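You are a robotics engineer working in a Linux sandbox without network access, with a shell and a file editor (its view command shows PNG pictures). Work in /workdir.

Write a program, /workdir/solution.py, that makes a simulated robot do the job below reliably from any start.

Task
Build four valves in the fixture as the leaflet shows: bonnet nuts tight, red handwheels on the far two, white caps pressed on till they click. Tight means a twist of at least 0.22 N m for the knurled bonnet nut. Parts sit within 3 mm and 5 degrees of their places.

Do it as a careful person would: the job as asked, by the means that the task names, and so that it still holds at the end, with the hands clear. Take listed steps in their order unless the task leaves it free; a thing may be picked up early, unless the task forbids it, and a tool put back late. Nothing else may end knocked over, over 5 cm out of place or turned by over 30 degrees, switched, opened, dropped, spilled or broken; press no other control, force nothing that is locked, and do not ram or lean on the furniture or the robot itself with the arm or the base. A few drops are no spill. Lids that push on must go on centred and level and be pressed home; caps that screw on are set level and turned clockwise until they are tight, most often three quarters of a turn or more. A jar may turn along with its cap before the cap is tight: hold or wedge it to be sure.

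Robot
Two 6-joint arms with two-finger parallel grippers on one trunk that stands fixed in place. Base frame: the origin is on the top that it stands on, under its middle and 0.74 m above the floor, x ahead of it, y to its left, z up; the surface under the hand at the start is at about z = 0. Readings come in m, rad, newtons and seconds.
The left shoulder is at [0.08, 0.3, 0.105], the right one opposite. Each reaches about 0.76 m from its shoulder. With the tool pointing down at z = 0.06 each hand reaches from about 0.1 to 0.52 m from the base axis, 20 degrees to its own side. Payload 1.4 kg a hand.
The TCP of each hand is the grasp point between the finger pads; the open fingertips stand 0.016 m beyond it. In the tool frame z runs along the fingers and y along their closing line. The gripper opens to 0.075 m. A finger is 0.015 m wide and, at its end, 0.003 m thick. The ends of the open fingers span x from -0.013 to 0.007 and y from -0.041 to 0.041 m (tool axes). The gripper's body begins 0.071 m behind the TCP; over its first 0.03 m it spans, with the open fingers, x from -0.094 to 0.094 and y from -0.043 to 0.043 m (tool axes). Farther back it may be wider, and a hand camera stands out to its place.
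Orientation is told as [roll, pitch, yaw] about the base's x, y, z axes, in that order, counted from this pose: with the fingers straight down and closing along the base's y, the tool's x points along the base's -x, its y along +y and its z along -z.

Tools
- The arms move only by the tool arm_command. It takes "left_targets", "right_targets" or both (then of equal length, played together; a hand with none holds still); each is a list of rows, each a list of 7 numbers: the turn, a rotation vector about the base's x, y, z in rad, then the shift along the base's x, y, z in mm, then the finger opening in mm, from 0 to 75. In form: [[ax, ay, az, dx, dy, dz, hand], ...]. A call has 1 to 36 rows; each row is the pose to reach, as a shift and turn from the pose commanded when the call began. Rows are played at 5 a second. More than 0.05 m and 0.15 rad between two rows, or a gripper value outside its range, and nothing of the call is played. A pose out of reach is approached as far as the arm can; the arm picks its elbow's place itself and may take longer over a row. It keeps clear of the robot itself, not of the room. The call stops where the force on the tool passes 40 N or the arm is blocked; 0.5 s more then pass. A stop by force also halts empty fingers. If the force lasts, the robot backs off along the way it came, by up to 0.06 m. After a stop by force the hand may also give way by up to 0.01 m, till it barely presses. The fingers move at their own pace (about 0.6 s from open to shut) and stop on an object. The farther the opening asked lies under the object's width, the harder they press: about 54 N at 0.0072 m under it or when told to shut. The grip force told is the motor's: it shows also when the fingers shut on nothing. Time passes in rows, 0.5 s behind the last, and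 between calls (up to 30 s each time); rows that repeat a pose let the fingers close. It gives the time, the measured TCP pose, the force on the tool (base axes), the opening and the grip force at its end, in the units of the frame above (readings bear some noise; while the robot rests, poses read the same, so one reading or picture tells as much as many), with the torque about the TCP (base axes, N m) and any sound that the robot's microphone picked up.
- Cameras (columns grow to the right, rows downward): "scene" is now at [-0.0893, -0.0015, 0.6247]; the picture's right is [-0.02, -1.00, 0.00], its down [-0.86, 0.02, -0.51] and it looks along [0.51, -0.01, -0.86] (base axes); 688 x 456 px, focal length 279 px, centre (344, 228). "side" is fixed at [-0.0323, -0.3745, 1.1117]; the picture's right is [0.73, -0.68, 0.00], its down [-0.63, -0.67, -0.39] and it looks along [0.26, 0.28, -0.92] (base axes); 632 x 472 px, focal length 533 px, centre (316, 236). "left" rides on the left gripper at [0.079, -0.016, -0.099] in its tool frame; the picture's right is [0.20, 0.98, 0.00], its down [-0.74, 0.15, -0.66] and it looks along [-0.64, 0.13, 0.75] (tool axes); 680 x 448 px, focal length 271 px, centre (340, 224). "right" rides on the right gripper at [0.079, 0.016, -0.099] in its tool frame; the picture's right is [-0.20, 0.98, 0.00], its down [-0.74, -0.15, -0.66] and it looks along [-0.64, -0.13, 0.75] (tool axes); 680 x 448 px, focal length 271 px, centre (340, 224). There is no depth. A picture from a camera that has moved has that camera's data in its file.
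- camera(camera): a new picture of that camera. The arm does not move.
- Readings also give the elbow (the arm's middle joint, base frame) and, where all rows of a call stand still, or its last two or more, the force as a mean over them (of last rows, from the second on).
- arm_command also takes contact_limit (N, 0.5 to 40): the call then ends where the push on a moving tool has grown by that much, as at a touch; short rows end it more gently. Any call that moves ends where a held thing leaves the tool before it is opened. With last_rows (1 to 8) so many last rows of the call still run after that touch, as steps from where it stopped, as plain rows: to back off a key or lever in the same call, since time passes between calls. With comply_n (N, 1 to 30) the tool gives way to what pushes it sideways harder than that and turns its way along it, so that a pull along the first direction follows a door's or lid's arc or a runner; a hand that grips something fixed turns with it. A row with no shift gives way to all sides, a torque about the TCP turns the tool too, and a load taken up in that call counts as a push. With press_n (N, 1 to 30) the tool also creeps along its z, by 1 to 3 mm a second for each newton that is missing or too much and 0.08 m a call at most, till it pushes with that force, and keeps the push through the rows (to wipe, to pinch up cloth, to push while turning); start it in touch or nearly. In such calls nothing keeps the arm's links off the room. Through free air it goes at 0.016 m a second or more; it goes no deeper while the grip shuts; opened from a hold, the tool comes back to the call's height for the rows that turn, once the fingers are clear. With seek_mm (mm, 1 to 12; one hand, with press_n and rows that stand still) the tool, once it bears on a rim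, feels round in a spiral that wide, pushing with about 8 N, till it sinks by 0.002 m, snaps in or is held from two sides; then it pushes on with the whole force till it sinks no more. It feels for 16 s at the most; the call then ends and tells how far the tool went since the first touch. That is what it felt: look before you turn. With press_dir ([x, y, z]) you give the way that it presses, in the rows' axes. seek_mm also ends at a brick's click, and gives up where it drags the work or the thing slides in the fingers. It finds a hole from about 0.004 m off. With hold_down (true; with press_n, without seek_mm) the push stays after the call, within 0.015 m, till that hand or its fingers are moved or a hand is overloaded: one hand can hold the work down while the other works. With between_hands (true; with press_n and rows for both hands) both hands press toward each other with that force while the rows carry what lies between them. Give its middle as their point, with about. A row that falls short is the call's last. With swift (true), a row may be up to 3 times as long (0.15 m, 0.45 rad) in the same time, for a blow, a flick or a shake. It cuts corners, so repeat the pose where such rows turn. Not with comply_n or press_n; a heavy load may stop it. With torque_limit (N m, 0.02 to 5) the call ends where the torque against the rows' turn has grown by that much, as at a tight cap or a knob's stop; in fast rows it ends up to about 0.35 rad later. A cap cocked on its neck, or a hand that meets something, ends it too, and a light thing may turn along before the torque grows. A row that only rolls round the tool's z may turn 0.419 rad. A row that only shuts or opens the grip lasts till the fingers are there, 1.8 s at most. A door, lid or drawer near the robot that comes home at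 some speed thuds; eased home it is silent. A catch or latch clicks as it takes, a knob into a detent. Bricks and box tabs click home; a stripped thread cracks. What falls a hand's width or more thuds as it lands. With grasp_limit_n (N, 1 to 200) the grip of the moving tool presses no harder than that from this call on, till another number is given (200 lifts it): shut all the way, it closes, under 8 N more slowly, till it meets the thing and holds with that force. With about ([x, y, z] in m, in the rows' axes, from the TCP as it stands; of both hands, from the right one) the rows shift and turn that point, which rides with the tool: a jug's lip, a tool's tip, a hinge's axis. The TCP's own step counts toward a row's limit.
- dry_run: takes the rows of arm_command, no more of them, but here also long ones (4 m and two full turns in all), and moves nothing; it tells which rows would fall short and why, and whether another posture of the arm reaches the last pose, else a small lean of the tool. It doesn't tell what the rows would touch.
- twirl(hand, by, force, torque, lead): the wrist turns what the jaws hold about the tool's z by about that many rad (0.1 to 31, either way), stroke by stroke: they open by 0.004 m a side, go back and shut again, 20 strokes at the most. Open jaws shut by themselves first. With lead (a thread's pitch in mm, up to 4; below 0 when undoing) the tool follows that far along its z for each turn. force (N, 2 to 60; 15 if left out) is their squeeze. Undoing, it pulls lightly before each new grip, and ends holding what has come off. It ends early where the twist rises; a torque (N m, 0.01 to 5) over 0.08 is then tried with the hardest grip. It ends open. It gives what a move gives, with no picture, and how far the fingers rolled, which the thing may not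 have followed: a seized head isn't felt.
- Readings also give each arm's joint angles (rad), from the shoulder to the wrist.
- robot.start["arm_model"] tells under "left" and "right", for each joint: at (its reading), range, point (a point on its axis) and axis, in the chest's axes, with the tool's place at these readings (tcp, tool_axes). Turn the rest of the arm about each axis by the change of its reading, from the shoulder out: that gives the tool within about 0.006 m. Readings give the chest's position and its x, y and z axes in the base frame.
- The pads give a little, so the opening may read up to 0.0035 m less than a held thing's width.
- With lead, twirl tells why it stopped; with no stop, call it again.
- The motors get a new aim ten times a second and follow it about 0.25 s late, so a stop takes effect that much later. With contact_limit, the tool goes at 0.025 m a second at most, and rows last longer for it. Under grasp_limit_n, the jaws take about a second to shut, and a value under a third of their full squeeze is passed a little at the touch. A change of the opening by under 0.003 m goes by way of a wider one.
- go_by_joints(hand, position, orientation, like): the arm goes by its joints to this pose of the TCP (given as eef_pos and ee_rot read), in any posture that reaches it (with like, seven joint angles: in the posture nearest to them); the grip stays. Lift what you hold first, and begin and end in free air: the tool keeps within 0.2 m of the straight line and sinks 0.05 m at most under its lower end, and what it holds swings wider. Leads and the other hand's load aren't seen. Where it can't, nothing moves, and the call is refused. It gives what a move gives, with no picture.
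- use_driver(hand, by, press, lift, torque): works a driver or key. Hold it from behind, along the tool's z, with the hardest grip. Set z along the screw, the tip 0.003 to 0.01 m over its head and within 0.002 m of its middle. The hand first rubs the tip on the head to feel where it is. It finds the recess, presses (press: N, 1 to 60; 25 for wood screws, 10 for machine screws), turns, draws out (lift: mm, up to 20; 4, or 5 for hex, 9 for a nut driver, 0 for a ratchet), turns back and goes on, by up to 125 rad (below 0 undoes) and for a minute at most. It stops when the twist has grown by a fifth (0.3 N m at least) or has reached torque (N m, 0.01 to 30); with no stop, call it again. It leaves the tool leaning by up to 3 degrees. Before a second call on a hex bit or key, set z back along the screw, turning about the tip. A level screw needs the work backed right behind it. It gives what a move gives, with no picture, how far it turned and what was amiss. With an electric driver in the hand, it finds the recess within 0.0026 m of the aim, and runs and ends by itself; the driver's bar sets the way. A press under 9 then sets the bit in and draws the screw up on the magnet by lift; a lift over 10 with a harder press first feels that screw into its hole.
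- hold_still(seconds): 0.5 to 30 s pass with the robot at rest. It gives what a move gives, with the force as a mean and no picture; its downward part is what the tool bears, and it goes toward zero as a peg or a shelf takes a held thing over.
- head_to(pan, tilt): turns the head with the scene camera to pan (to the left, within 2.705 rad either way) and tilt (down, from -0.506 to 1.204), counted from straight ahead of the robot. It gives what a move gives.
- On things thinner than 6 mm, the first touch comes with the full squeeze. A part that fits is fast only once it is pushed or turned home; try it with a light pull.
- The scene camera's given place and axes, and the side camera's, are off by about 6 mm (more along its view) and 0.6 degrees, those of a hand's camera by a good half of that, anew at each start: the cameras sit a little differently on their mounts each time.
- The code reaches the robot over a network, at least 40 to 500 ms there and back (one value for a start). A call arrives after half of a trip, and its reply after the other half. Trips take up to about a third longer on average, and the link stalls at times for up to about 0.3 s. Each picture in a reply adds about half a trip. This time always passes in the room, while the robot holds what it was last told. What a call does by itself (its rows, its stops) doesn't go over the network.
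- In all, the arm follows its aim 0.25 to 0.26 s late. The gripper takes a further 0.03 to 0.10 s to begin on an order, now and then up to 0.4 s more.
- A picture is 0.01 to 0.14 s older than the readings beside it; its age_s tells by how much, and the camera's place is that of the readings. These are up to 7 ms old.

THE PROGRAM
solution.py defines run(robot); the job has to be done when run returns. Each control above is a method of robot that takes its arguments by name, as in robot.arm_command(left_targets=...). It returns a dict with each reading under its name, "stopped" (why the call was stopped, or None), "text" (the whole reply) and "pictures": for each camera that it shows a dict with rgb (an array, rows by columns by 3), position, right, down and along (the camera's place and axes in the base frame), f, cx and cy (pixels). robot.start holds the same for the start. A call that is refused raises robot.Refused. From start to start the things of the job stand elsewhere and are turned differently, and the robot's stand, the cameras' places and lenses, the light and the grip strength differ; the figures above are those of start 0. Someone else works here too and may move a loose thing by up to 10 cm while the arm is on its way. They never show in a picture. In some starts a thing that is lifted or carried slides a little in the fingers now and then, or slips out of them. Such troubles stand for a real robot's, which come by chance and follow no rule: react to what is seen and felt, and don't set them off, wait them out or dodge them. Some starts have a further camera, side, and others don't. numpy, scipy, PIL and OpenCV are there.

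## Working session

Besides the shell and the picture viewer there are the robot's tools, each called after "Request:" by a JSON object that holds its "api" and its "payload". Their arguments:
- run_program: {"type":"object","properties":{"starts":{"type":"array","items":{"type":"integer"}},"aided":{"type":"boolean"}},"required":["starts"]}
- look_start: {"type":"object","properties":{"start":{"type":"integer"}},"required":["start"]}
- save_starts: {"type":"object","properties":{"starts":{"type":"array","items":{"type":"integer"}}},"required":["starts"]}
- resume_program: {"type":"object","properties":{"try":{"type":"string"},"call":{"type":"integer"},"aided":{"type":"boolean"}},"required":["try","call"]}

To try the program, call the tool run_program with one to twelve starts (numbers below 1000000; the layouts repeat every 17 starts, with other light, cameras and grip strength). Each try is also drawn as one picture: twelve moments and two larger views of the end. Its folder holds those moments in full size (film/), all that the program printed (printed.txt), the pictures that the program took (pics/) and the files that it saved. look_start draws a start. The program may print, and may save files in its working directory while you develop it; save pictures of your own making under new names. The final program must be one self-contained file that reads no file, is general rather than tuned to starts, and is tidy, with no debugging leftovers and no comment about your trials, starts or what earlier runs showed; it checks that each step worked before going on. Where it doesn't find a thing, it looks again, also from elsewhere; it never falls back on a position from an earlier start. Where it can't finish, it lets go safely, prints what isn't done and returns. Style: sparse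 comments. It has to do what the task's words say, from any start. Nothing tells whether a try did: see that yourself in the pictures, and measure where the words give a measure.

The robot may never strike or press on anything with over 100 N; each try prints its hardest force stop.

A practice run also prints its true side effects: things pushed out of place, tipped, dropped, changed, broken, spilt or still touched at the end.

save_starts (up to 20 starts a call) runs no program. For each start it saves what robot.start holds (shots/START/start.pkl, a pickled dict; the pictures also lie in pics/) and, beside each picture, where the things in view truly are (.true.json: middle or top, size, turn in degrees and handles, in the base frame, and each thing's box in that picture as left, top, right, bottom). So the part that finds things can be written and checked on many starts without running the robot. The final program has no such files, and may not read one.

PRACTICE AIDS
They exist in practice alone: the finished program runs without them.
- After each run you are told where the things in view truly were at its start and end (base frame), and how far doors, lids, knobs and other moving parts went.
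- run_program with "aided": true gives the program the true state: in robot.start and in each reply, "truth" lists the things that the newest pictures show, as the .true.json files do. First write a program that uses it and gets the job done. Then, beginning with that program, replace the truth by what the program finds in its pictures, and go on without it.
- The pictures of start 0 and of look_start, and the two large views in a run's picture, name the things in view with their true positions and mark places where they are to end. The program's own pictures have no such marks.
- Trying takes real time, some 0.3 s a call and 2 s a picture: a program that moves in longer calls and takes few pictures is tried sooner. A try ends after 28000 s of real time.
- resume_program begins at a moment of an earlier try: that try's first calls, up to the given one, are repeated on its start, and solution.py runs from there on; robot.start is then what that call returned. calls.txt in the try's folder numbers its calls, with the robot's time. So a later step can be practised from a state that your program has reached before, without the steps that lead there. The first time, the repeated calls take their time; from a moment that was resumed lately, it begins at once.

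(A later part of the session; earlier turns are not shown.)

```bash
cd /workdir && ls && cat src/a_kin.py src/b_vis.py
```

```text
build.py
crop.py
lib
mont.py
pics
runs
shots
show.py
solution.py
src
start0
tmp
"""Builds four three-way valves in the fixture: bodies, spindles, bonnet nuts, handwheels, caps."""
import itertools

import cv2
import numpy as np
from scipy.optimize import least_squares
from scipy.spatial.transform import Rotation

cv2.setNumThreads(1)

# ---------------------------------------------------------------- geometry and kinematics

UP = np.array([0.0, 0.0, 1.0])
DOWN = np.diag([-1.0, 1.0, -1.0])
BASES = {"left": np.array([0.06, 0.3, 0.105]), "right": np.array([0.06, -0.3, 0.105])}
LINKS = np.array([[0.02, 0, 0], [0, 0, 0.264], [0.245, 0, 0.06], [0, 0, -0.074], [0, 0, 0], [-0.044, 0, -0.1663]])
AXES = np.eye(3)[[2, 1, 1, 1, 0, 2]]
LOW = np.array([-2.58, -1.536, -1.536, -3.107, -1.536, -2.059])
HIGH = np.array([2.58, 2.059, 1.483, -0.035, 1.536, 2.059])


def unit(v):
    return v / np.maximum(np.linalg.norm(v, axis=-1, keepdims=True), 1e-12)


def turn(vector):
    return Rotation.from_rotvec(vector).as_matrix()


def turn_of(matrix):
    return Rotation.from_matrix(matrix).as_rotvec()


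def rot_z(angle):
    c, s = np.cos(angle), np.sin(angle)
    return np.array([[c, -s, 0], [s, c, 0], [0, 0, 1.0]])


def rot_y(angle):
    c, s = np.cos(angle), np.sin(angle)
    return np.array([[c, 0, s], [0, 1.0, 0], [-s, 0, c]])


def pose(R=np.eye(3), p=(0, 0, 0)):
    T = np.eye(4)
    T[:3, :3], T[:3, 3] = R, p
    return T


def inv(T):
    return pose(T[:3, :3].T, -T[:3, :3].T @ T[:3, 3])


def apply(T, points):
    return np.asarray(points) @ T[:3, :3].T + T[:3, 3]


def lifted(T, height):
    return pose(p=UP * height) @ T


def moved(T, twist, pivot):
    R = turn(twist[:3])
    return pose(R, pivot - R @ pivot + twist[3:]) @ T


def tilt_of(T):
    return np.arccos(np.clip(T[2, 2], -1, 1))


def gap(a, b):
    return np.linalg.norm(np.asarray(a)[..., :2] - np.asarray(b)[..., :2], axis=-1)


def between(A, B, count):
    change, shift = turn_of(B[:3, :3] @ A[:3, :3].T), B[:3, 3] - A[:3, 3]
    return [pose(turn(change * t) @ A[:3, :3], A[:3, 3] + shift * t) for t in np.arange(1, count + 1) / count]


def chain(side, postures):
    """Tool poses and joint places for rows of joint angles."""
    R, points = np.eye(3), [np.tile(BASES[side], (len(postures), 1))]
    for angles, axis, link in zip(np.transpose(postures), AXES, LINKS):
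        R = R @ turn(angles[:, None] * axis)
        points.append(points[-1] + R @ link)
    T = np.tile(np.eye(4), (len(postures), 1, 1))
    T[:, :3, :3], T[:, :3, 3] = R @ DOWN, points[-1]
    return T, np.stack(points, 1)


def inverse(side, T):
    """Joint angles, elbow up, for one or many tool poses; NaN beyond the arm's length."""
    R = T[..., :3, :3] @ DOWN
    w = T[..., :3, 3] - R @ LINKS[5] - BASES[side]
    q1 = np.arctan2(w[..., 1], w[..., 0])
    c, s = np.cos(q1)[..., None], np.sin(q1)[..., None]
    outward, sideways = c * R[..., 0, :] + s * R[..., 1, :], c * R[..., 1, :] - s * R[..., 0, :]
    pitch = np.arctan2(outward[..., 2], R[..., 2, 2])
    x = np.hypot(w[..., 0], w[..., 1]) - 0.02 + 0.074 * np.sin(pitch)
    z = w[..., 2] + 0.074 * np.cos(pitch)
    upper, fore, span = 0.264, np.hypot(0.245, 0.06), np.hypot(x, z)
    span = np.where((span > 0.08) & (span < upper + fore), span, np.nan)
    q2 = np.arctan2(x, z) - np.arccos((upper ** 2 + span ** 2 - fore ** 2) / (2 * upper * span))
    q3 = np.arctan2(x - upper * np.sin(q2), z - upper * np.cos(q2)) - np.arctan2(0.245, 0.06) - q2
    return np.stack([q1, q2, q3, pitch - q2 - q3, -np.arcsin(np.clip(sideways[..., 2], -1, 1)),
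                     np.arctan2(sideways[..., 0], sideways[..., 1])], -1)


def slack(q):
    """How far a posture keeps from the joints' ends and from the stretched elbow (rad)."""
    ends = np.minimum(q - LOW, HIGH - q).min(-1)
    return np.nan_to_num(np.minimum(ends, (q[..., 2] + 1.15) / 4), nan=-1.0)


# ---------------------------------------------------------------- models of the fixture, the parts and the hand

PLATE_TOP = 0.0142
NESTS = np.array([[0.048, 0.055], [0.048, -0.055], [-0.048, 0.055], [-0.048, -0.055]])
PLATE = np.array([[-0.1029, -0.1041, 0], [0.0794, 0.1041, PLATE_TOP]])
LUGS = np.array([[-0.026, -0.126, 0], [0.003, 0.126, 0.008]])
BLOCKS = np.array([[[x + cx - dx, y + s * cy - dy, PLATE_TOP], [x + cx + dx, y + s * cy + dy, PLATE_TOP + 0.011]]
                   for x, y in NESTS for s in (-1, 1)
                   for cx, cy, dx, dy in ((-0.02115, 0.02165, 0.00887, 0.00936), (0.0158, 0.0235, 0.0035, 0.0085))])
FINGER = np.array([[-24.8, 0, -8.1], [-5.8, 0, 15.3], [4.9, 0.1, 15.6], [5.8, 2.6, 15.7], [6.5, 7.2, -12.6],
                   [7.9, 23.3, -54.8]]) / 1000


def corners(box):
    return np.array(list(itertools.product(*np.transpose(box))))


def points_along(a, b, count, sign):
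    """Edge rows: point, tangent, and +1 or -1 if the left side is brighter or darker (0: unknown)."""
    a, b = np.asarray(a), np.asarray(b)
    return np.c_[np.linspace(a, b, count + 2)[1:-1], np.tile([*unit(b - a), sign], (count, 1))]


def all_block_edges():
    """Edge rows, each with a face that must look at the eye and one that must look away."""
    rows, normals = [], np.array([[0, 1, 0], [-1, 0, 0], [0, -1, 0], [1, 0, 0], [0, 1, 0]])
    for (x0, y0, z0), (x1, y1, z1) in BLOCKS:
        ring = [(x1, y1), (x0, y1), (x0, y0), (x1, y0), (x1, y1)]
        for a, b, face, following in zip(ring, ring[1:], normals, normals[1:]):
            count = 5 if gap(a, b) > 0.012 else 2
            for start, end, n, front, back in (((*a, z1), (*b, z1), count, UP, -UP), ((*a, z0), (*b, z0), count, face, -UP),
                                               ((*b, z0), (*b, z1), 2, face, following), ((*b, z1), (*b, z0), 2, following, face)):
                rows.append(np.c_[points_along(start, end, n, 1), np.tile([*front, *back], (n, 1))])
    return np.vstack(rows)


BLOCK_EDGES = all_block_edges()


def block_edges(eye):
    toward = eye - BLOCK_EDGES[:, :3]
    return BLOCK_EDGES[((toward * BLOCK_EDGES[:, 7:10]).sum(1) > 0) & ((toward * BLOCK_EDGES[:, 10:]).sum(1) < 0)]


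def open_finger_edges(width):
    outlines = [((FINGER + [0, width / 2, 0]) * [1, s, 1], s) for s in (1, -1)]
    return np.vstack([points_along(a, b, count, s) for outline, s in outlines
                      for a, b, count in zip(outline, outline[1:], (14, 5, 2, 10, 12))])


def hand_hulls(width):
    tip = np.vstack([FINGER[:5], [[0.0065, 0, -0.0126], [-0.028, 0.007, -0.0126], [-0.0058, 0.0026, 0.0153]]])
    root = np.vstack([corners([[-0.028, 0, -0.0126], [0.0065, 0.0072, -0.0126]]),
                      corners([[-0.07, 0, -0.075], [0.008, 0.027, -0.06]])])
    rail = corners([[-0.094, -0.05 - width / 4, -0.15], [0.01, 0.05 + width / 4, -0.06]])
    return [(hull + [0, width / 2, 0]) * [1, s, 1] for hull in (tip, root) for s in (1, -1)] + [rail]


def hand_balls(width):
    """Balls (x, y, z, radius) in the tool frame that fill the fingers, the gripper and its camera."""
    finger = [(x, y, z, y) for y, z, xs in ((1.6, 14.2, (-6, -1, 4.5)), (2.4, 6, (-12, -4, 4)), (3.2, -4, (-20, -8, 3)),
                                            (4.5, -16, (-28, -13, 2)), (7.5, -30, (-36, -18, 0)),
                                            (11, -47, (-46, -25, -3)), (14, -66, (-60, -33, -6))) for x in xs]
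    finger = np.array(finger) / 1000 + [0, width / 2, 0, 0]
    body = [(x, y, -88, 17) for x in (-77, -44, -10) for y in (-32, 0, 32)]
    body += [(-44, 0, z, 42) for z in (-125, -166)] + [(35, 0, -125, 22), (86, -16, -108, 27), (86, 16, -108, 27)]
    return np.vstack([finger, finger * [1, -1, 1, 1], np.array(body) / 1000])


class Shape:
    """A part, in mm: cylinders (axis, radius, from, to), circular marks (axis, radius, height, contrast sign),
    and the height and diameter at which it is gripped."""

    def __init__(self, cylinders, marks, grip, width):
        self.cylinders = [(np.roll(np.eye(3), 2 - axis, 0), r / 1000, a / 1000, b / 1000) for axis, r, a, b in cylinders]
        self.marks = np.vstack([self.circle(np.roll(np.eye(3), 2 - axis, 0), r / 1000, z / 1000, sign, 16 + 4 * int(r / 2))
                                for axis, r, z, sign in marks])
        self.grip, self.width = grip / 1000, width / 1000
        self.hulls = [np.vstack([self.circle(A, r, z, 0, 20)[:, :3] for z in (a, b)]) for A, r, a, b in self.cylinders]
        self.points = np.vstack(self.hulls)
        self.foot, self.top = self.points[:, 2].min(), self.points[:, 2].max()
        self.middle, self.radius = UP * (self.foot + self.top) / 2, gap(self.points, (0, 0)).max()

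    @staticmethod
    def circle(A, radius, z, sign, count):
        angles = np.arange(count) * 2 * np.pi / count
        c, s = np.cos(angles), np.sin(angles)
        return np.c_[np.c_[radius * c, radius * s, z + 0 * c] @ A, np.c_[-s, c, 0 * c] @ A, sign + 0 * c]

    def hides(self, points, eye):
        hidden = np.zeros(len(points), bool)
        for A, radius, z0, z1 in self.cylinders:
            p, d = points @ A.T, unit(eye - points) @ A.T + 1e-9
            a, b = (d[:, :2] ** 2).sum(1), (p[:, :2] * d[:, :2]).sum(1)
            half = np.sqrt(np.maximum(b ** 2 - a * ((p[:, :2] ** 2).sum(1) - (radius - 1e-4) ** 2), 0))
            ends = np.sort((np.array([z0 + 1e-4, z1 - 1e-4]) - p[:, 2:]) / d[:, 2:], 1)
            enter, leave = np.maximum((-b - half) / a, ends[:, 0]), np.minimum((-b + half) / a, ends[:, 1])
            hidden |= leave > np.maximum(enter, 0)
        return hidden

    def edges(self, eye):
        rows = [self.marks]
        for A, radius, z0, z1 in self.cylinders:
            x, y, _ = A @ eye
            if np.hypot(x, y) > 2 * radius and z1 - z0 > 0.0135:
                for s in (1, -1):
                    angle = np.arctan2(y, x) + s * np.arccos(radius / np.hypot(x, y))
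                    side = radius * (np.cos(angle) * A[0] + np.sin(angle) * A[1])
                    rows.append(points_along(side + z0 * A[2], side + z1 * A[2], int((z1 - z0) / 0.0018), 0))
        rows = np.vstack(rows)
        return rows[~self.hides(rows[:, :3], eye)]

    def distance(self, points):
        nearest = np.inf
        for A, radius, z0, z1 in self.cylinders:
            p = points @ A.T
            out, over = np.hypot(p[..., 0], p[..., 1]) - radius, np.maximum(z0 - p[..., 2], p[..., 2] - z1)
            nearest = np.minimum(nearest, np.hypot(np.maximum(out, 0), np.maximum(over, 0)) + np.minimum(np.maximum(out, over), 0))
        return nearest

    def resting(self, R, place, level=0.0):
        """The pose with this orientation whose middle is over the place and that touches the level."""
        return pose(R, [*(place[:2] - (R @ self.middle)[:2]), level - (self.points @ R[2]).min()])


WHEEL = Shape([(2, 22, 0, 13.1), (2, 9.3, 13.1, 13.9)], [(2, 17.2, 13.1, -1), (2, 9.3, 13.9, 1), (2, 4.4, 13.9, -1)], 8, 45)
SHAPES = {
    "body": Shape([(1, 10.7, -24, 24), (1, 11.6, -38, -24), (1, 11.6, 24, 38), (0, 10.7, -22, 0), (0, 11.6, -36, -22),
                   (2, 13.9, 0, 37), (2, 12.8, 37, 39.2)],
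                  [(1, 6.9, -38, 0), (1, 6.9, 38, 0), (0, 6.9, -36, 0), (2, 11.1, 39.2, 0), (2, 12.8, 39.2, 0)], 32, 28),
    "spindle": Shape([(2, 9.1, 0, 21.5), (2, 13.1, 21.5, 23.6), (2, 6.3, 23.6, 40), (2, 3.9, 40, 61.6), (2, 2.7, 61.6, 64)],
                     [(2, 13.1, 23.6, 0), (2, 6.0, 40, 0), (2, 3.9, 61.6, 0), (2, 2.7, 64, 0)], 50, 8),
    "nut": Shape([(2, 17.9, 0, 15.3), (2, 10.8, 15.3, 18)], [(2, 17.9, 15.3, 0), (2, 10.2, 18, 0), (2, 7.1, 18, 0)], 8.5, 36.5),
    "red wheel": WHEEL,
    "blue wheel": WHEEL,
    "cap": Shape([(2, 8.4, 0, 14.5)], [(2, 8.4, 14.5, 1), (2, 8.4, 0.5, 0)], 8.5, 17),
}

# ---------------------------------------------------------------- pictures


def sample(image, pixels, how=cv2.INTER_LINEAR):
    pixels = np.clip(pixels, -9999, 9999).astype(np.float32)
    if pixels.ndim == 2:
        return sample(image, pixels[None], how)[0]
    return cv2.remap(image, pixels[..., 0], pixels[..., 1], how)


def disc(radius):
    return cv2.getStructuringElement(cv2.MORPH_ELLIPSE, (2 * radius + 1,) * 2)


def grid(reach, step, axes=np.eye(3)[:2]):
    ticks = np.arange(-round(reach / step), round(reach / step) + 1) * step
    return np.array(list(itertools.product(ticks, repeat=len(axes)))) @ axes


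class View:
    def __init__(self, picture):
        self.rgb = np.ascontiguousarray(picture["rgb"])
        self.f, self.centre = picture["f"], np.array([picture["cx"], picture["cy"]]) - 0.5
        axes = np.array([picture["right"], picture["down"], picture["along"]]).T
        self.T = pose(turn(turn_of(axes)), picture["position"])
        self.soft = cv2.GaussianBlur(self.rgb.astype(np.float32), (0, 0), 0.7)
        light = np.log(cv2.GaussianBlur(self.soft, (0, 0), 1.0) + 20)
        self.slopes = [cv2.Sobel(light, -1, 1, 0) / 8, cv2.Sobel(light, -1, 0, 1) / 8]
        self.free = np.zeros(self.rgb.shape[:2], np.uint8)
        self.free[3:-3, 3:-3] = 1

    def project(self, points):
        local = (points - self.T[:3, 3]) @ self.T[:3, :3]
        return local[..., :2] / np.maximum(local[..., 2:], 0.004) * self.f + self.centre

    def on_level(self, pixels, z):
        flat = (np.asarray(pixels, float) - self.centre) / self.f
        rays = np.concatenate([flat, np.ones_like(flat[..., :1])], -1) @ self.T[:3, :3].T
        return self.T[:3, 3] + rays * (z - self.T[2, 3]) / np.minimum(rays[..., 2:], -0.01)

    def cover(self, hulls, grow=0):
        mask = np.zeros_like(self.free)
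        for hull in hulls:
            if ((hull - self.T[:3, 3]) @ self.T[:3, 2]).max() > 0.004:
                outline = cv2.convexHull((np.clip(self.project(hull), -9999, 9999) * 16).astype(np.int32))
                cv2.fillConvexPoly(mask, outline, 1, shift=4)
        return cv2.dilate(mask, disc(grow)) if grow else mask

    def without(self, hulls, grow=3):
        return self.free & (1 - self.cover(hulls, grow))

    def colours(self):
        """Masks by hue, measured against the green mat so that a colour cast cancels."""
        light = np.log(cv2.GaussianBlur(self.soft, (0, 0), 0.6) + 8)
        red, blue = light[..., 0] - light[..., 1], light[..., 2] - light[..., 1]
        green = (red < -0.1) & (blue < 0) & (red + blue < -0.28) & (red + blue > -0.55)
        mat = [np.median(c[green][::7]) for c in (red, blue, light[..., 1])] if green.sum() > 3000 else (-0.24, -0.14, 4.8)
        red, blue, bright = red - mat[0], blue - mat[1], light.min(2) - mat[2]
        masks = {"red": (red > 0.65) & (blue > -0.2), "blue": (blue > 0.38) & (red < 0.02)}
        masks["brass"] = (red - blue > 0.3) & (blue < -0.07) & (red > 0.07) & ~masks["red"]
        coloured = cv2.dilate((masks["red"] | masks["blue"] | masks["brass"]).astype(np.uint8), disc(2)) > 0
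        masks["mat"] = (red + 0.4 * blue < 0.11) & (np.abs(blue) < 0.15) & (bright > -1.3)
        masks["slate"] = (blue - 0.4 * red > 0.13) & (red > 0) & ~coloured & ~masks["mat"]
        masks["grey"] = ~(masks["mat"] | masks["slate"] | coloured)
        masks["white"] = masks["grey"] & (bright > 0.1)
        return {name: mask.astype(np.uint8) for name, mask in masks.items()}


def shown_edges(view, edges, T, free):
    rows = edges(apply(inv(T), view.T[:3, 3]))
    points = apply(T, rows[:, :3])
    pixels = view.project(points)
    along = unit(view.project(points + rows[:, 3:6] @ T[:3, :3].T * 1e-5) - pixels)
    keep = sample(free, pixels, cv2.INTER_NEAREST) > 0
    return points[keep], pixels[keep], (along[:, ::-1] * [1, -1])[keep], rows[keep, 6]


def best_shift(view, edges, T, shifts, free):
    """The model's pose under the shift that lays most of its edges on edges of the picture, and that share."""
    points, _, normals, signs = shown_edges(view, edges, T, np.ones_like(free))
    if len(points) < 10:
        return T, 0.0
    step = 1 + len(points) // 200
    pixels, (nx, ny), signs = view.project(points[::step] + shifts[:, None]), normals[::step].T[:, :, None], signs[::step]
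    gx, gy = (sample(slope, pixels) for slope in view.slopes)
    across = gx * nx + gy * ny
    strength = np.where(signs == 0, (across ** 2).sum(2), np.maximum(across.sum(2) * signs, 0) ** 2 / 3)
    match = (strength / ((gx ** 2 + gy ** 2).sum(2) + 0.04 ** 2)) ** 2
    seen = sample(free, pixels, cv2.INTER_NEAREST)
    scores = (match * seen).sum(1) / (seen.sum(1) + 0.1 * seen.shape[1])
    return pose(p=shifts[scores.argmax()]) @ T, scores.max()


def nearest_edges(view, pixels, normals, signs, reach):
    """Offset along each normal to the likeliest edge of the picture, and that edge's contrast."""
    steps = np.arange(-reach - 0.75, reach + 0.76, 0.25)
    profile = sample(view.soft, pixels[:, None] + normals[:, None] * steps[:, None], cv2.INTER_CUBIC)
    jump = profile[:, 4:] - profile[:, :-4]
    strength = np.where(signs[:, None] == 0, np.linalg.norm(jump, axis=2), jump.sum(2) * signs[:, None] / 3 ** 0.5)
    before, here, after, steps = strength[:, :-2], strength[:, 1:-1], strength[:, 2:], steps[3:-3]
    peaks = np.where((here >= before) & (here > after) & (here > 4), here, 0)
    k = (np.arange(len(pixels)), (np.sqrt(peaks) * np.exp(-0.5 * (steps / reach) ** 2)).argmax(1))
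    bend = np.minimum(before[k] - 2 * here[k] + after[k], -1e-6)
    return steps[k[1]] + 0.25 * np.clip(0.5 * (before[k] - after[k]) / bend, -1, 1), peaks[k]


def fit_edges(view, edges, expected, spread, free, start=None, pivot=None, reaches=(4, 3, 2, 1.5, 1.5)):
    """The pose near the expected one (spread: turn and shift about the pivot) that lays a model's edges on the
    picture's, with the share and the number of edge points that fit."""
    pivot = expected[:3, 3] if pivot is None else pivot
    change = np.eye(4) if start is None else start @ inv(expected)
    twist, prior = np.r_[turn_of(change[:3, :3]), apply(change, pivot) - pivot], np.diag(1 / np.square(spread))
    for reach in reaches:
        points, pixels, normals, signs = shown_edges(view, edges, moved(expected, twist, pivot), free)
        if len(points) < 10:
            return expected, 0.0, 0
        offsets, contrast = nearest_edges(view, pixels, normals, signs, reach)
        slope = ((view.project(points + np.eye(3)[:, None] * 1e-5) - pixels) * normals).sum(2).T / 1e-5
        J, step = np.c_[np.cross(points - pivot - twist[3:], slope), slope], np.zeros(6)
        for scale in np.geomspace(reach, max(0.45, reach / 4), 5):
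            weights = 2 * contrast ** 2 / (contrast ** 2 + 12.0 ** 2) / (1 + ((offsets - J @ step) / scale) ** 2) ** 2
            step = np.linalg.solve(J.T @ (J * weights[:, None]) + prior, J.T @ (weights * offsets) - prior @ twist)
        twist = np.r_[turn_of(turn(step[:3]) @ turn(twist[:3])), twist[3:] + step[3:]]
    good = (np.abs(offsets - J @ step) < 0.7) & (contrast > 5)
    return moved(expected, twist, pivot), good.mean(), good.sum()


def find_fixture(view):
    """The fixture's pose from the pattern of its white blocks in a picture of the whole bench, and how well it matches."""
    cell = 0.003
    xs, ys = np.arange(0, 0.7, cell), np.arange(-0.7, 0.7, cell)
    pixels = view.project(np.stack([*np.meshgrid(xs, ys, indexing="ij"), np.full((len(xs), len(ys)), 0.022)], -1))
    plan = np.log(sample(view.soft.min(2), pixels) + 15)
    plan += np.random.default_rng(0).normal(0, 0.02, plan.shape).astype(np.float32) - cv2.GaussianBlur(plan, (0, 0), 5)
    patch, best = grid(36 * cell, cell, np.eye(2)).reshape(73, 73, 1, 2), (None, -1.0)
    for yaw in np.radians(np.arange(-90, 91, 3.0)):
        local = patch @ rot_z(yaw)[:2, :2]
        pattern = ((local > BLOCKS[:, 0, :2] - 0.001) & (local < BLOCKS[:, 1, :2] + 0.001)).all(3).any(2).astype(np.float32)
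        pattern = cv2.GaussianBlur(pattern, (0, 0), 0.7) - cv2.GaussianBlur(pattern, (0, 0), 5)
        _, score, _, (j, i) = cv2.minMaxLoc(cv2.matchTemplate(plan, pattern, cv2.TM_CCOEFF_NORMED))
        if score > best[1]:
            best = pose(rot_z(yaw), [xs[i + 36], ys[j + 36], 0]), score
    return best
```

```bash
cd /workdir && cat src/c_bench.py
```

```text
# ---------------------------------------------------------------- what stands on the bench

HUES = {"body": "grey", "spindle": "brass", "nut": "brass", "red wheel": "red", "blue wheel": "blue", "cap": "grey"}
ON_TABLE = [0.01, 0.01, 0.1, 0.01, 0.01, 0.002]
RACK = np.array([[-0.102, -0.023, 0], [0.102, 0.023, 0.021]])
LEAFLET = np.array([[0, -0.22, 0], [0.12, 0.22, 0.31]])
STAND = [np.array([[-0.03, -0.03, 0], [0.03, 0.03, 0.56]]), np.array([[-0.05, -0.05, 0], [0.05, 0.05, 0.035]])]
STAND += [np.array([[0.024, y - 0.1, 0], [0.096, y + 0.1, 0.004]]) for y in (0.3, -0.3)]


class Thing:
    def __init__(self, kind, T, merit=0.0):
        self.kind, self.shape, self.T, self.merit = kind, SHAPES[kind], T, merit
        self.failures = 0

    @property
    def middle(self):
        return apply(self.T, self.shape.middle)

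    @property
    def upright(self):
        return tilt_of(self.T) < 0.2

    def hulls(self):
        return [apply(self.T, hull) for hull in self.shape.hulls]


def ways_to_lie(kind):
    """Orientations in which a part comes to rest: the usual ones, then those of a part that has fallen."""
    yaws = [rot_z(yaw) for yaw in np.radians(np.arange(0, 360, 15))]
    if kind == "body":
        return yaws, [R @ side for R in yaws for side in (rot_y(1.5), rot_y(-2.35), turn([2.35, 0, 0]), turn([-2.35, 0, 0]))]
    if kind == "spindle":
        return yaws[:1], [R @ rot_y(lean) for R in yaws for lean in (1.38, 1.8)]
    return yaws[:1], [R @ rot_y(np.pi / 2) for R in yaws[:12]]


def match_outline(view, shape, R, blob, origin, free):
    """Rests the shape on the table under a blob; gives the overlap of the two outlines and the pose."""
    middle = np.argwhere(blob).mean(0)[::-1] + origin
    height = (R @ shape.middle)[2] - (shape.points @ R[2]).min()
    aim = view.on_level(middle, height)
    T, overlap = shape.resting(R, aim), 0.0
    for last in (False, True):
        drawn = np.zeros_like(blob)
        for pixels in (view.project(apply(T, shape.points)) - origin).reshape(len(shape.hulls), -1, 2):
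            cv2.fillConvexPoly(drawn, cv2.convexHull((np.clip(pixels, -999, 999) * 16).astype(np.int32)), 1, shift=4)
        whole = drawn.sum()
        drawn &= free
        if drawn.sum() < 0.55 * whole + 1:
            return 0.0, T
        overlap = (drawn & blob).sum() / (drawn | blob).sum() * (drawn.sum() / whole) ** 0.3
        if not last:
            T = pose(p=aim - view.on_level(np.argwhere(drawn).mean(0)[::-1] + origin, height)) @ T
    return overlap, T


def sharpen(view, shape, T, free):
    """Refines the pose of a part on the table by its edges; gives the pose and the share of edges that fit."""
    pixel = np.linalg.norm(T[:3, 3] - view.T[:3, 3]) / view.f
    start, _ = best_shift(view, shape.edges, T, grid(0.003 + 2 * pixel, 1.2 * pixel), free)
    return fit_edges(view, shape.edges, start, ON_TABLE, free, pivot=apply(T, shape.middle), reaches=(3, 2, 1.5, 1.5))[:2]


def identify(view, kinds, blob, origin, free):
    """The part that explains a blob best, or None."""
    window = free[origin[1]:origin[1] + blob.shape[0], origin[0]:origin[0] + blob.shape[1]]
    best = (0.0, None)
    for fallen in (0, 1):
        tried = [(*match_outline(view, SHAPES[kind], R, blob, origin, window), kind)
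                 for kind in kinds for R in ways_to_lie(kind)[fallen]]
        for overlap, T, kind in sorted(tried, key=lambda t: -t[0])[:2]:
            if overlap > 0.5:
                pixel = np.linalg.norm(T[:3, 3] - view.T[:3, 3]) / view.f
                T, share = sharpen(view, SHAPES[kind], T, free) if pixel < 0.0015 else (T, 0.55)
                score = overlap + 0.5 * share - 0.06 * fallen
                if score > max(best[0], 0.85):
                    best = score, Thing(kind, T, score - 250 * pixel)
        if best[0] > 1.15:
            break
    return best[1]


def box_distance(points, box):
    beyond = np.maximum(box[0] - points, points - box[1])
    return np.linalg.norm(np.maximum(beyond, 0), axis=-1) + np.minimum(beyond.max(-1), 0)


def rod_distance(points, a, b):
    along = np.clip(((points - a) * (b - a)).sum(-1) / ((b - a) ** 2).sum(-1), 0, 1)
    return np.linalg.norm(points - a - along[..., None] * (b - a), axis=-1)


def arm_rods(joints):
    """An arm's links as (end, end, radius), from its joint places."""
    foot = joints[..., 0, :] * [1, 1, 0]
    return [(foot, joints[..., 0, :], 0.043)] + [(joints[..., i, :], joints[..., j, :], radius) for i, j, radius in
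                                                 ((1, 2, 0.048), (2, 3, 0.045), (3, 4, 0.045), (4, 6, 0.09))]


class Bench:
    def __init__(self, fixture):
        self.fixture = fixture
        self.leaflet = self.rack = None
        self.loose, self.built, self.arms = [], [[] for _ in NESTS], []

    def boxes(self):
        found = [(T, box) for T, box in ((self.leaflet, LEAFLET), (self.rack, RACK)) if T is not None]
        blocks = np.array([BLOCKS[:, 0].min(0), BLOCKS[:, 1].max(0)])
        return [(self.fixture, box) for box in (PLATE, LUGS, blocks)] + [(np.eye(4), box) for box in STAND] + found

    def mounted(self):
        return [thing for stack in self.built for thing in stack]

    def distance(self, points, ignore=()):
        """Distance of points from everything on the bench but the table and the arms, up to 0.1 m."""
        nearest = np.full(points.shape[:-1], 0.1)
        for T, box in self.boxes():
            nearest = np.minimum(nearest, box_distance(apply(inv(T), points), box))
        for thing in self.loose + self.mounted():
            near = np.abs(points - thing.middle).max(-1) < 0.11
            if thing not in ignore and near.any():
                nearest[near] = np.minimum(nearest[near], thing.shape.distance(apply(inv(thing.T), points[near])))
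        return nearest

    def robot_hulls(self, view):
        cube = corners([[-0.8] * 3, [0.8] * 3])
        rods = [rod for arm in self.arms for rod in arm_rods(arm.joint_places())]
        return [np.vstack([a + cube * r, b + cube * r]) for a, b, r in rods if rod_distance(view.T[:3, 3], a, b) > r + 0.05]

    def note_leaflet(self, view):
        white = view.colours()["white"] & view.without(self.robot_hulls(view))
        for contour in sorted(cv2.findContours(white, cv2.RETR_EXTERNAL, cv2.CHAIN_APPROX_SIMPLE)[0], key=cv2.contourArea)[:-4:-1]:
            ring = view.on_level(cv2.approxPolyDP(cv2.convexHull(contour), 4, True)[:, 0], 0)
            edges = [(a, b) for a, b in zip(ring, np.roll(ring, 1, 0)) if 0.36 < abs(a[1] - b[1]) < gap(a, b) < 0.5]
            if edges:
                a, b = sorted(min(edges, key=lambda e: e[0][0] + e[1][0]), key=lambda p: p[1])
                if 0.3 < a[0] < 0.9:
                    self.leaflet = pose(rot_z(np.arctan2(a[0] - b[0], b[1] - a[1])) @ rot_y(0.55), (a + b) / 2 - [0.008, 0, 0])
                    return

    def note_rack(self, view, slate):
        for contour in cv2.findContours(cv2.morphologyEx(slate, cv2.MORPH_OPEN, disc(1)), cv2.RETR_EXTERNAL, cv2.CHAIN_APPROX_SIMPLE)[0]:
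            (x, y), size, angle = cv2.minAreaRect(view.on_level(contour[:, 0], 0.012)[:, :2].astype(np.float32))
            if 0.185 < max(size) < 0.235 and 0.03 < min(size) < 0.075 and gap((x, y), self.fixture[:3, 3]) < 0.5:
                self.rack = pose(rot_z(np.radians(angle + 90 * (size[0] < size[1]))), [x, y, 0])

    def note(self, view, around=None):
        """Brings the list of loose parts up to date with a picture; gives the parts that it shows."""
        masks = view.colours()
        fixed = [apply(T, corners(box + [[-0.004], [0.004]])) for T, box in self.boxes()]
        fixture, stand = fixed[:3], fixed[3:len(fixed) - (self.rack is not None)]
        clear = view.without(stand + self.robot_hulls(view) + [hull for thing in self.mounted() for hull in thing.hulls()], 2)
        bare = clear & view.without(fixture, 1)
        self.note_rack(view, masks["slate"] & bare)
        for thing in list(self.loose):
            drawn = view.cover(thing.hulls())
            close = np.linalg.norm(thing.middle - view.T[:3, 3]) < 0.4
            if close and sample(clear, view.project(thing.shape.points), cv2.INTER_NEAREST).mean() > 0.7:
                if (drawn & masks["mat"]).sum() > 0.85 * (drawn & clear).sum():
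                    self.loose.remove(thing)
        seen = [thing for hue in ("brass", "red", "blue", "grey")
                for thing in self.parts_in(view, hue, masks, bare if hue == "grey" else clear, around)]
        return [self.merge(thing, around is not None) for thing in seen]

    def parts_in(self, view, hue, masks, free, around):
        mask = cv2.morphologyEx(cv2.morphologyEx(masks[hue] & free, cv2.MORPH_CLOSE, disc(1)), cv2.MORPH_OPEN, disc(1))
        for contour in cv2.findContours(mask, cv2.RETR_EXTERNAL, cv2.CHAIN_APPROX_NONE)[0]:
            x, y, w, h = cv2.boundingRect(contour)
            place = view.on_level([x + w / 2, y + h / 2], 0.012)
            rays = unit(view.on_level(contour[::2, 0], 0.012) - view.T[:3, 3])
            size = np.linalg.norm(np.ptp(rays, axis=0)) * np.linalg.norm(place - view.T[:3, 3])
            kinds = [kind for kind, shape in SHAPES.items()
                     if HUES[kind] == hue and 0.4 < size / np.linalg.norm(np.ptp(shape.points, axis=0)) < 1.4]
            if (not kinds or rays[:, 2].mean() > -0.35 or min(gap(place, base) for base in BASES.values()) > 0.75
                    or place[0] < -0.1 or (around is not None and gap(place, around) > 0.13)):
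                continue
            origin = np.maximum([x - w // 2 - 4, y - h // 2 - 4], 0)
            window = np.s_[origin[1]:y + h + h // 2 + 4, origin[0]:x + w + w // 2 + 4]
            blob = cv2.drawContours(np.zeros_like(mask), [contour], 0, 1, -1)[window] & free[window]
            if hue == "grey" and (blob & masks["white"][window]).sum() < (0.03 if "body" in kinds else 0.15) * blob.sum():
                continue
            thing = identify(view, kinds, blob, origin, free)
            if thing:
                yield thing

    def merge(self, new, fresh):
        for old in self.loose:
            if HUES[old.kind] == HUES[new.kind] and gap(old.middle, new.middle) < 0.008 + max(old.shape.radius, new.shape.radius):
                if new.merit > old.merit - 0.15 * fresh:
                    old.kind, old.shape, old.T, old.merit = new.kind, new.shape, new.T, new.merit
                return old
        self.loose.append(new)
        return new
```

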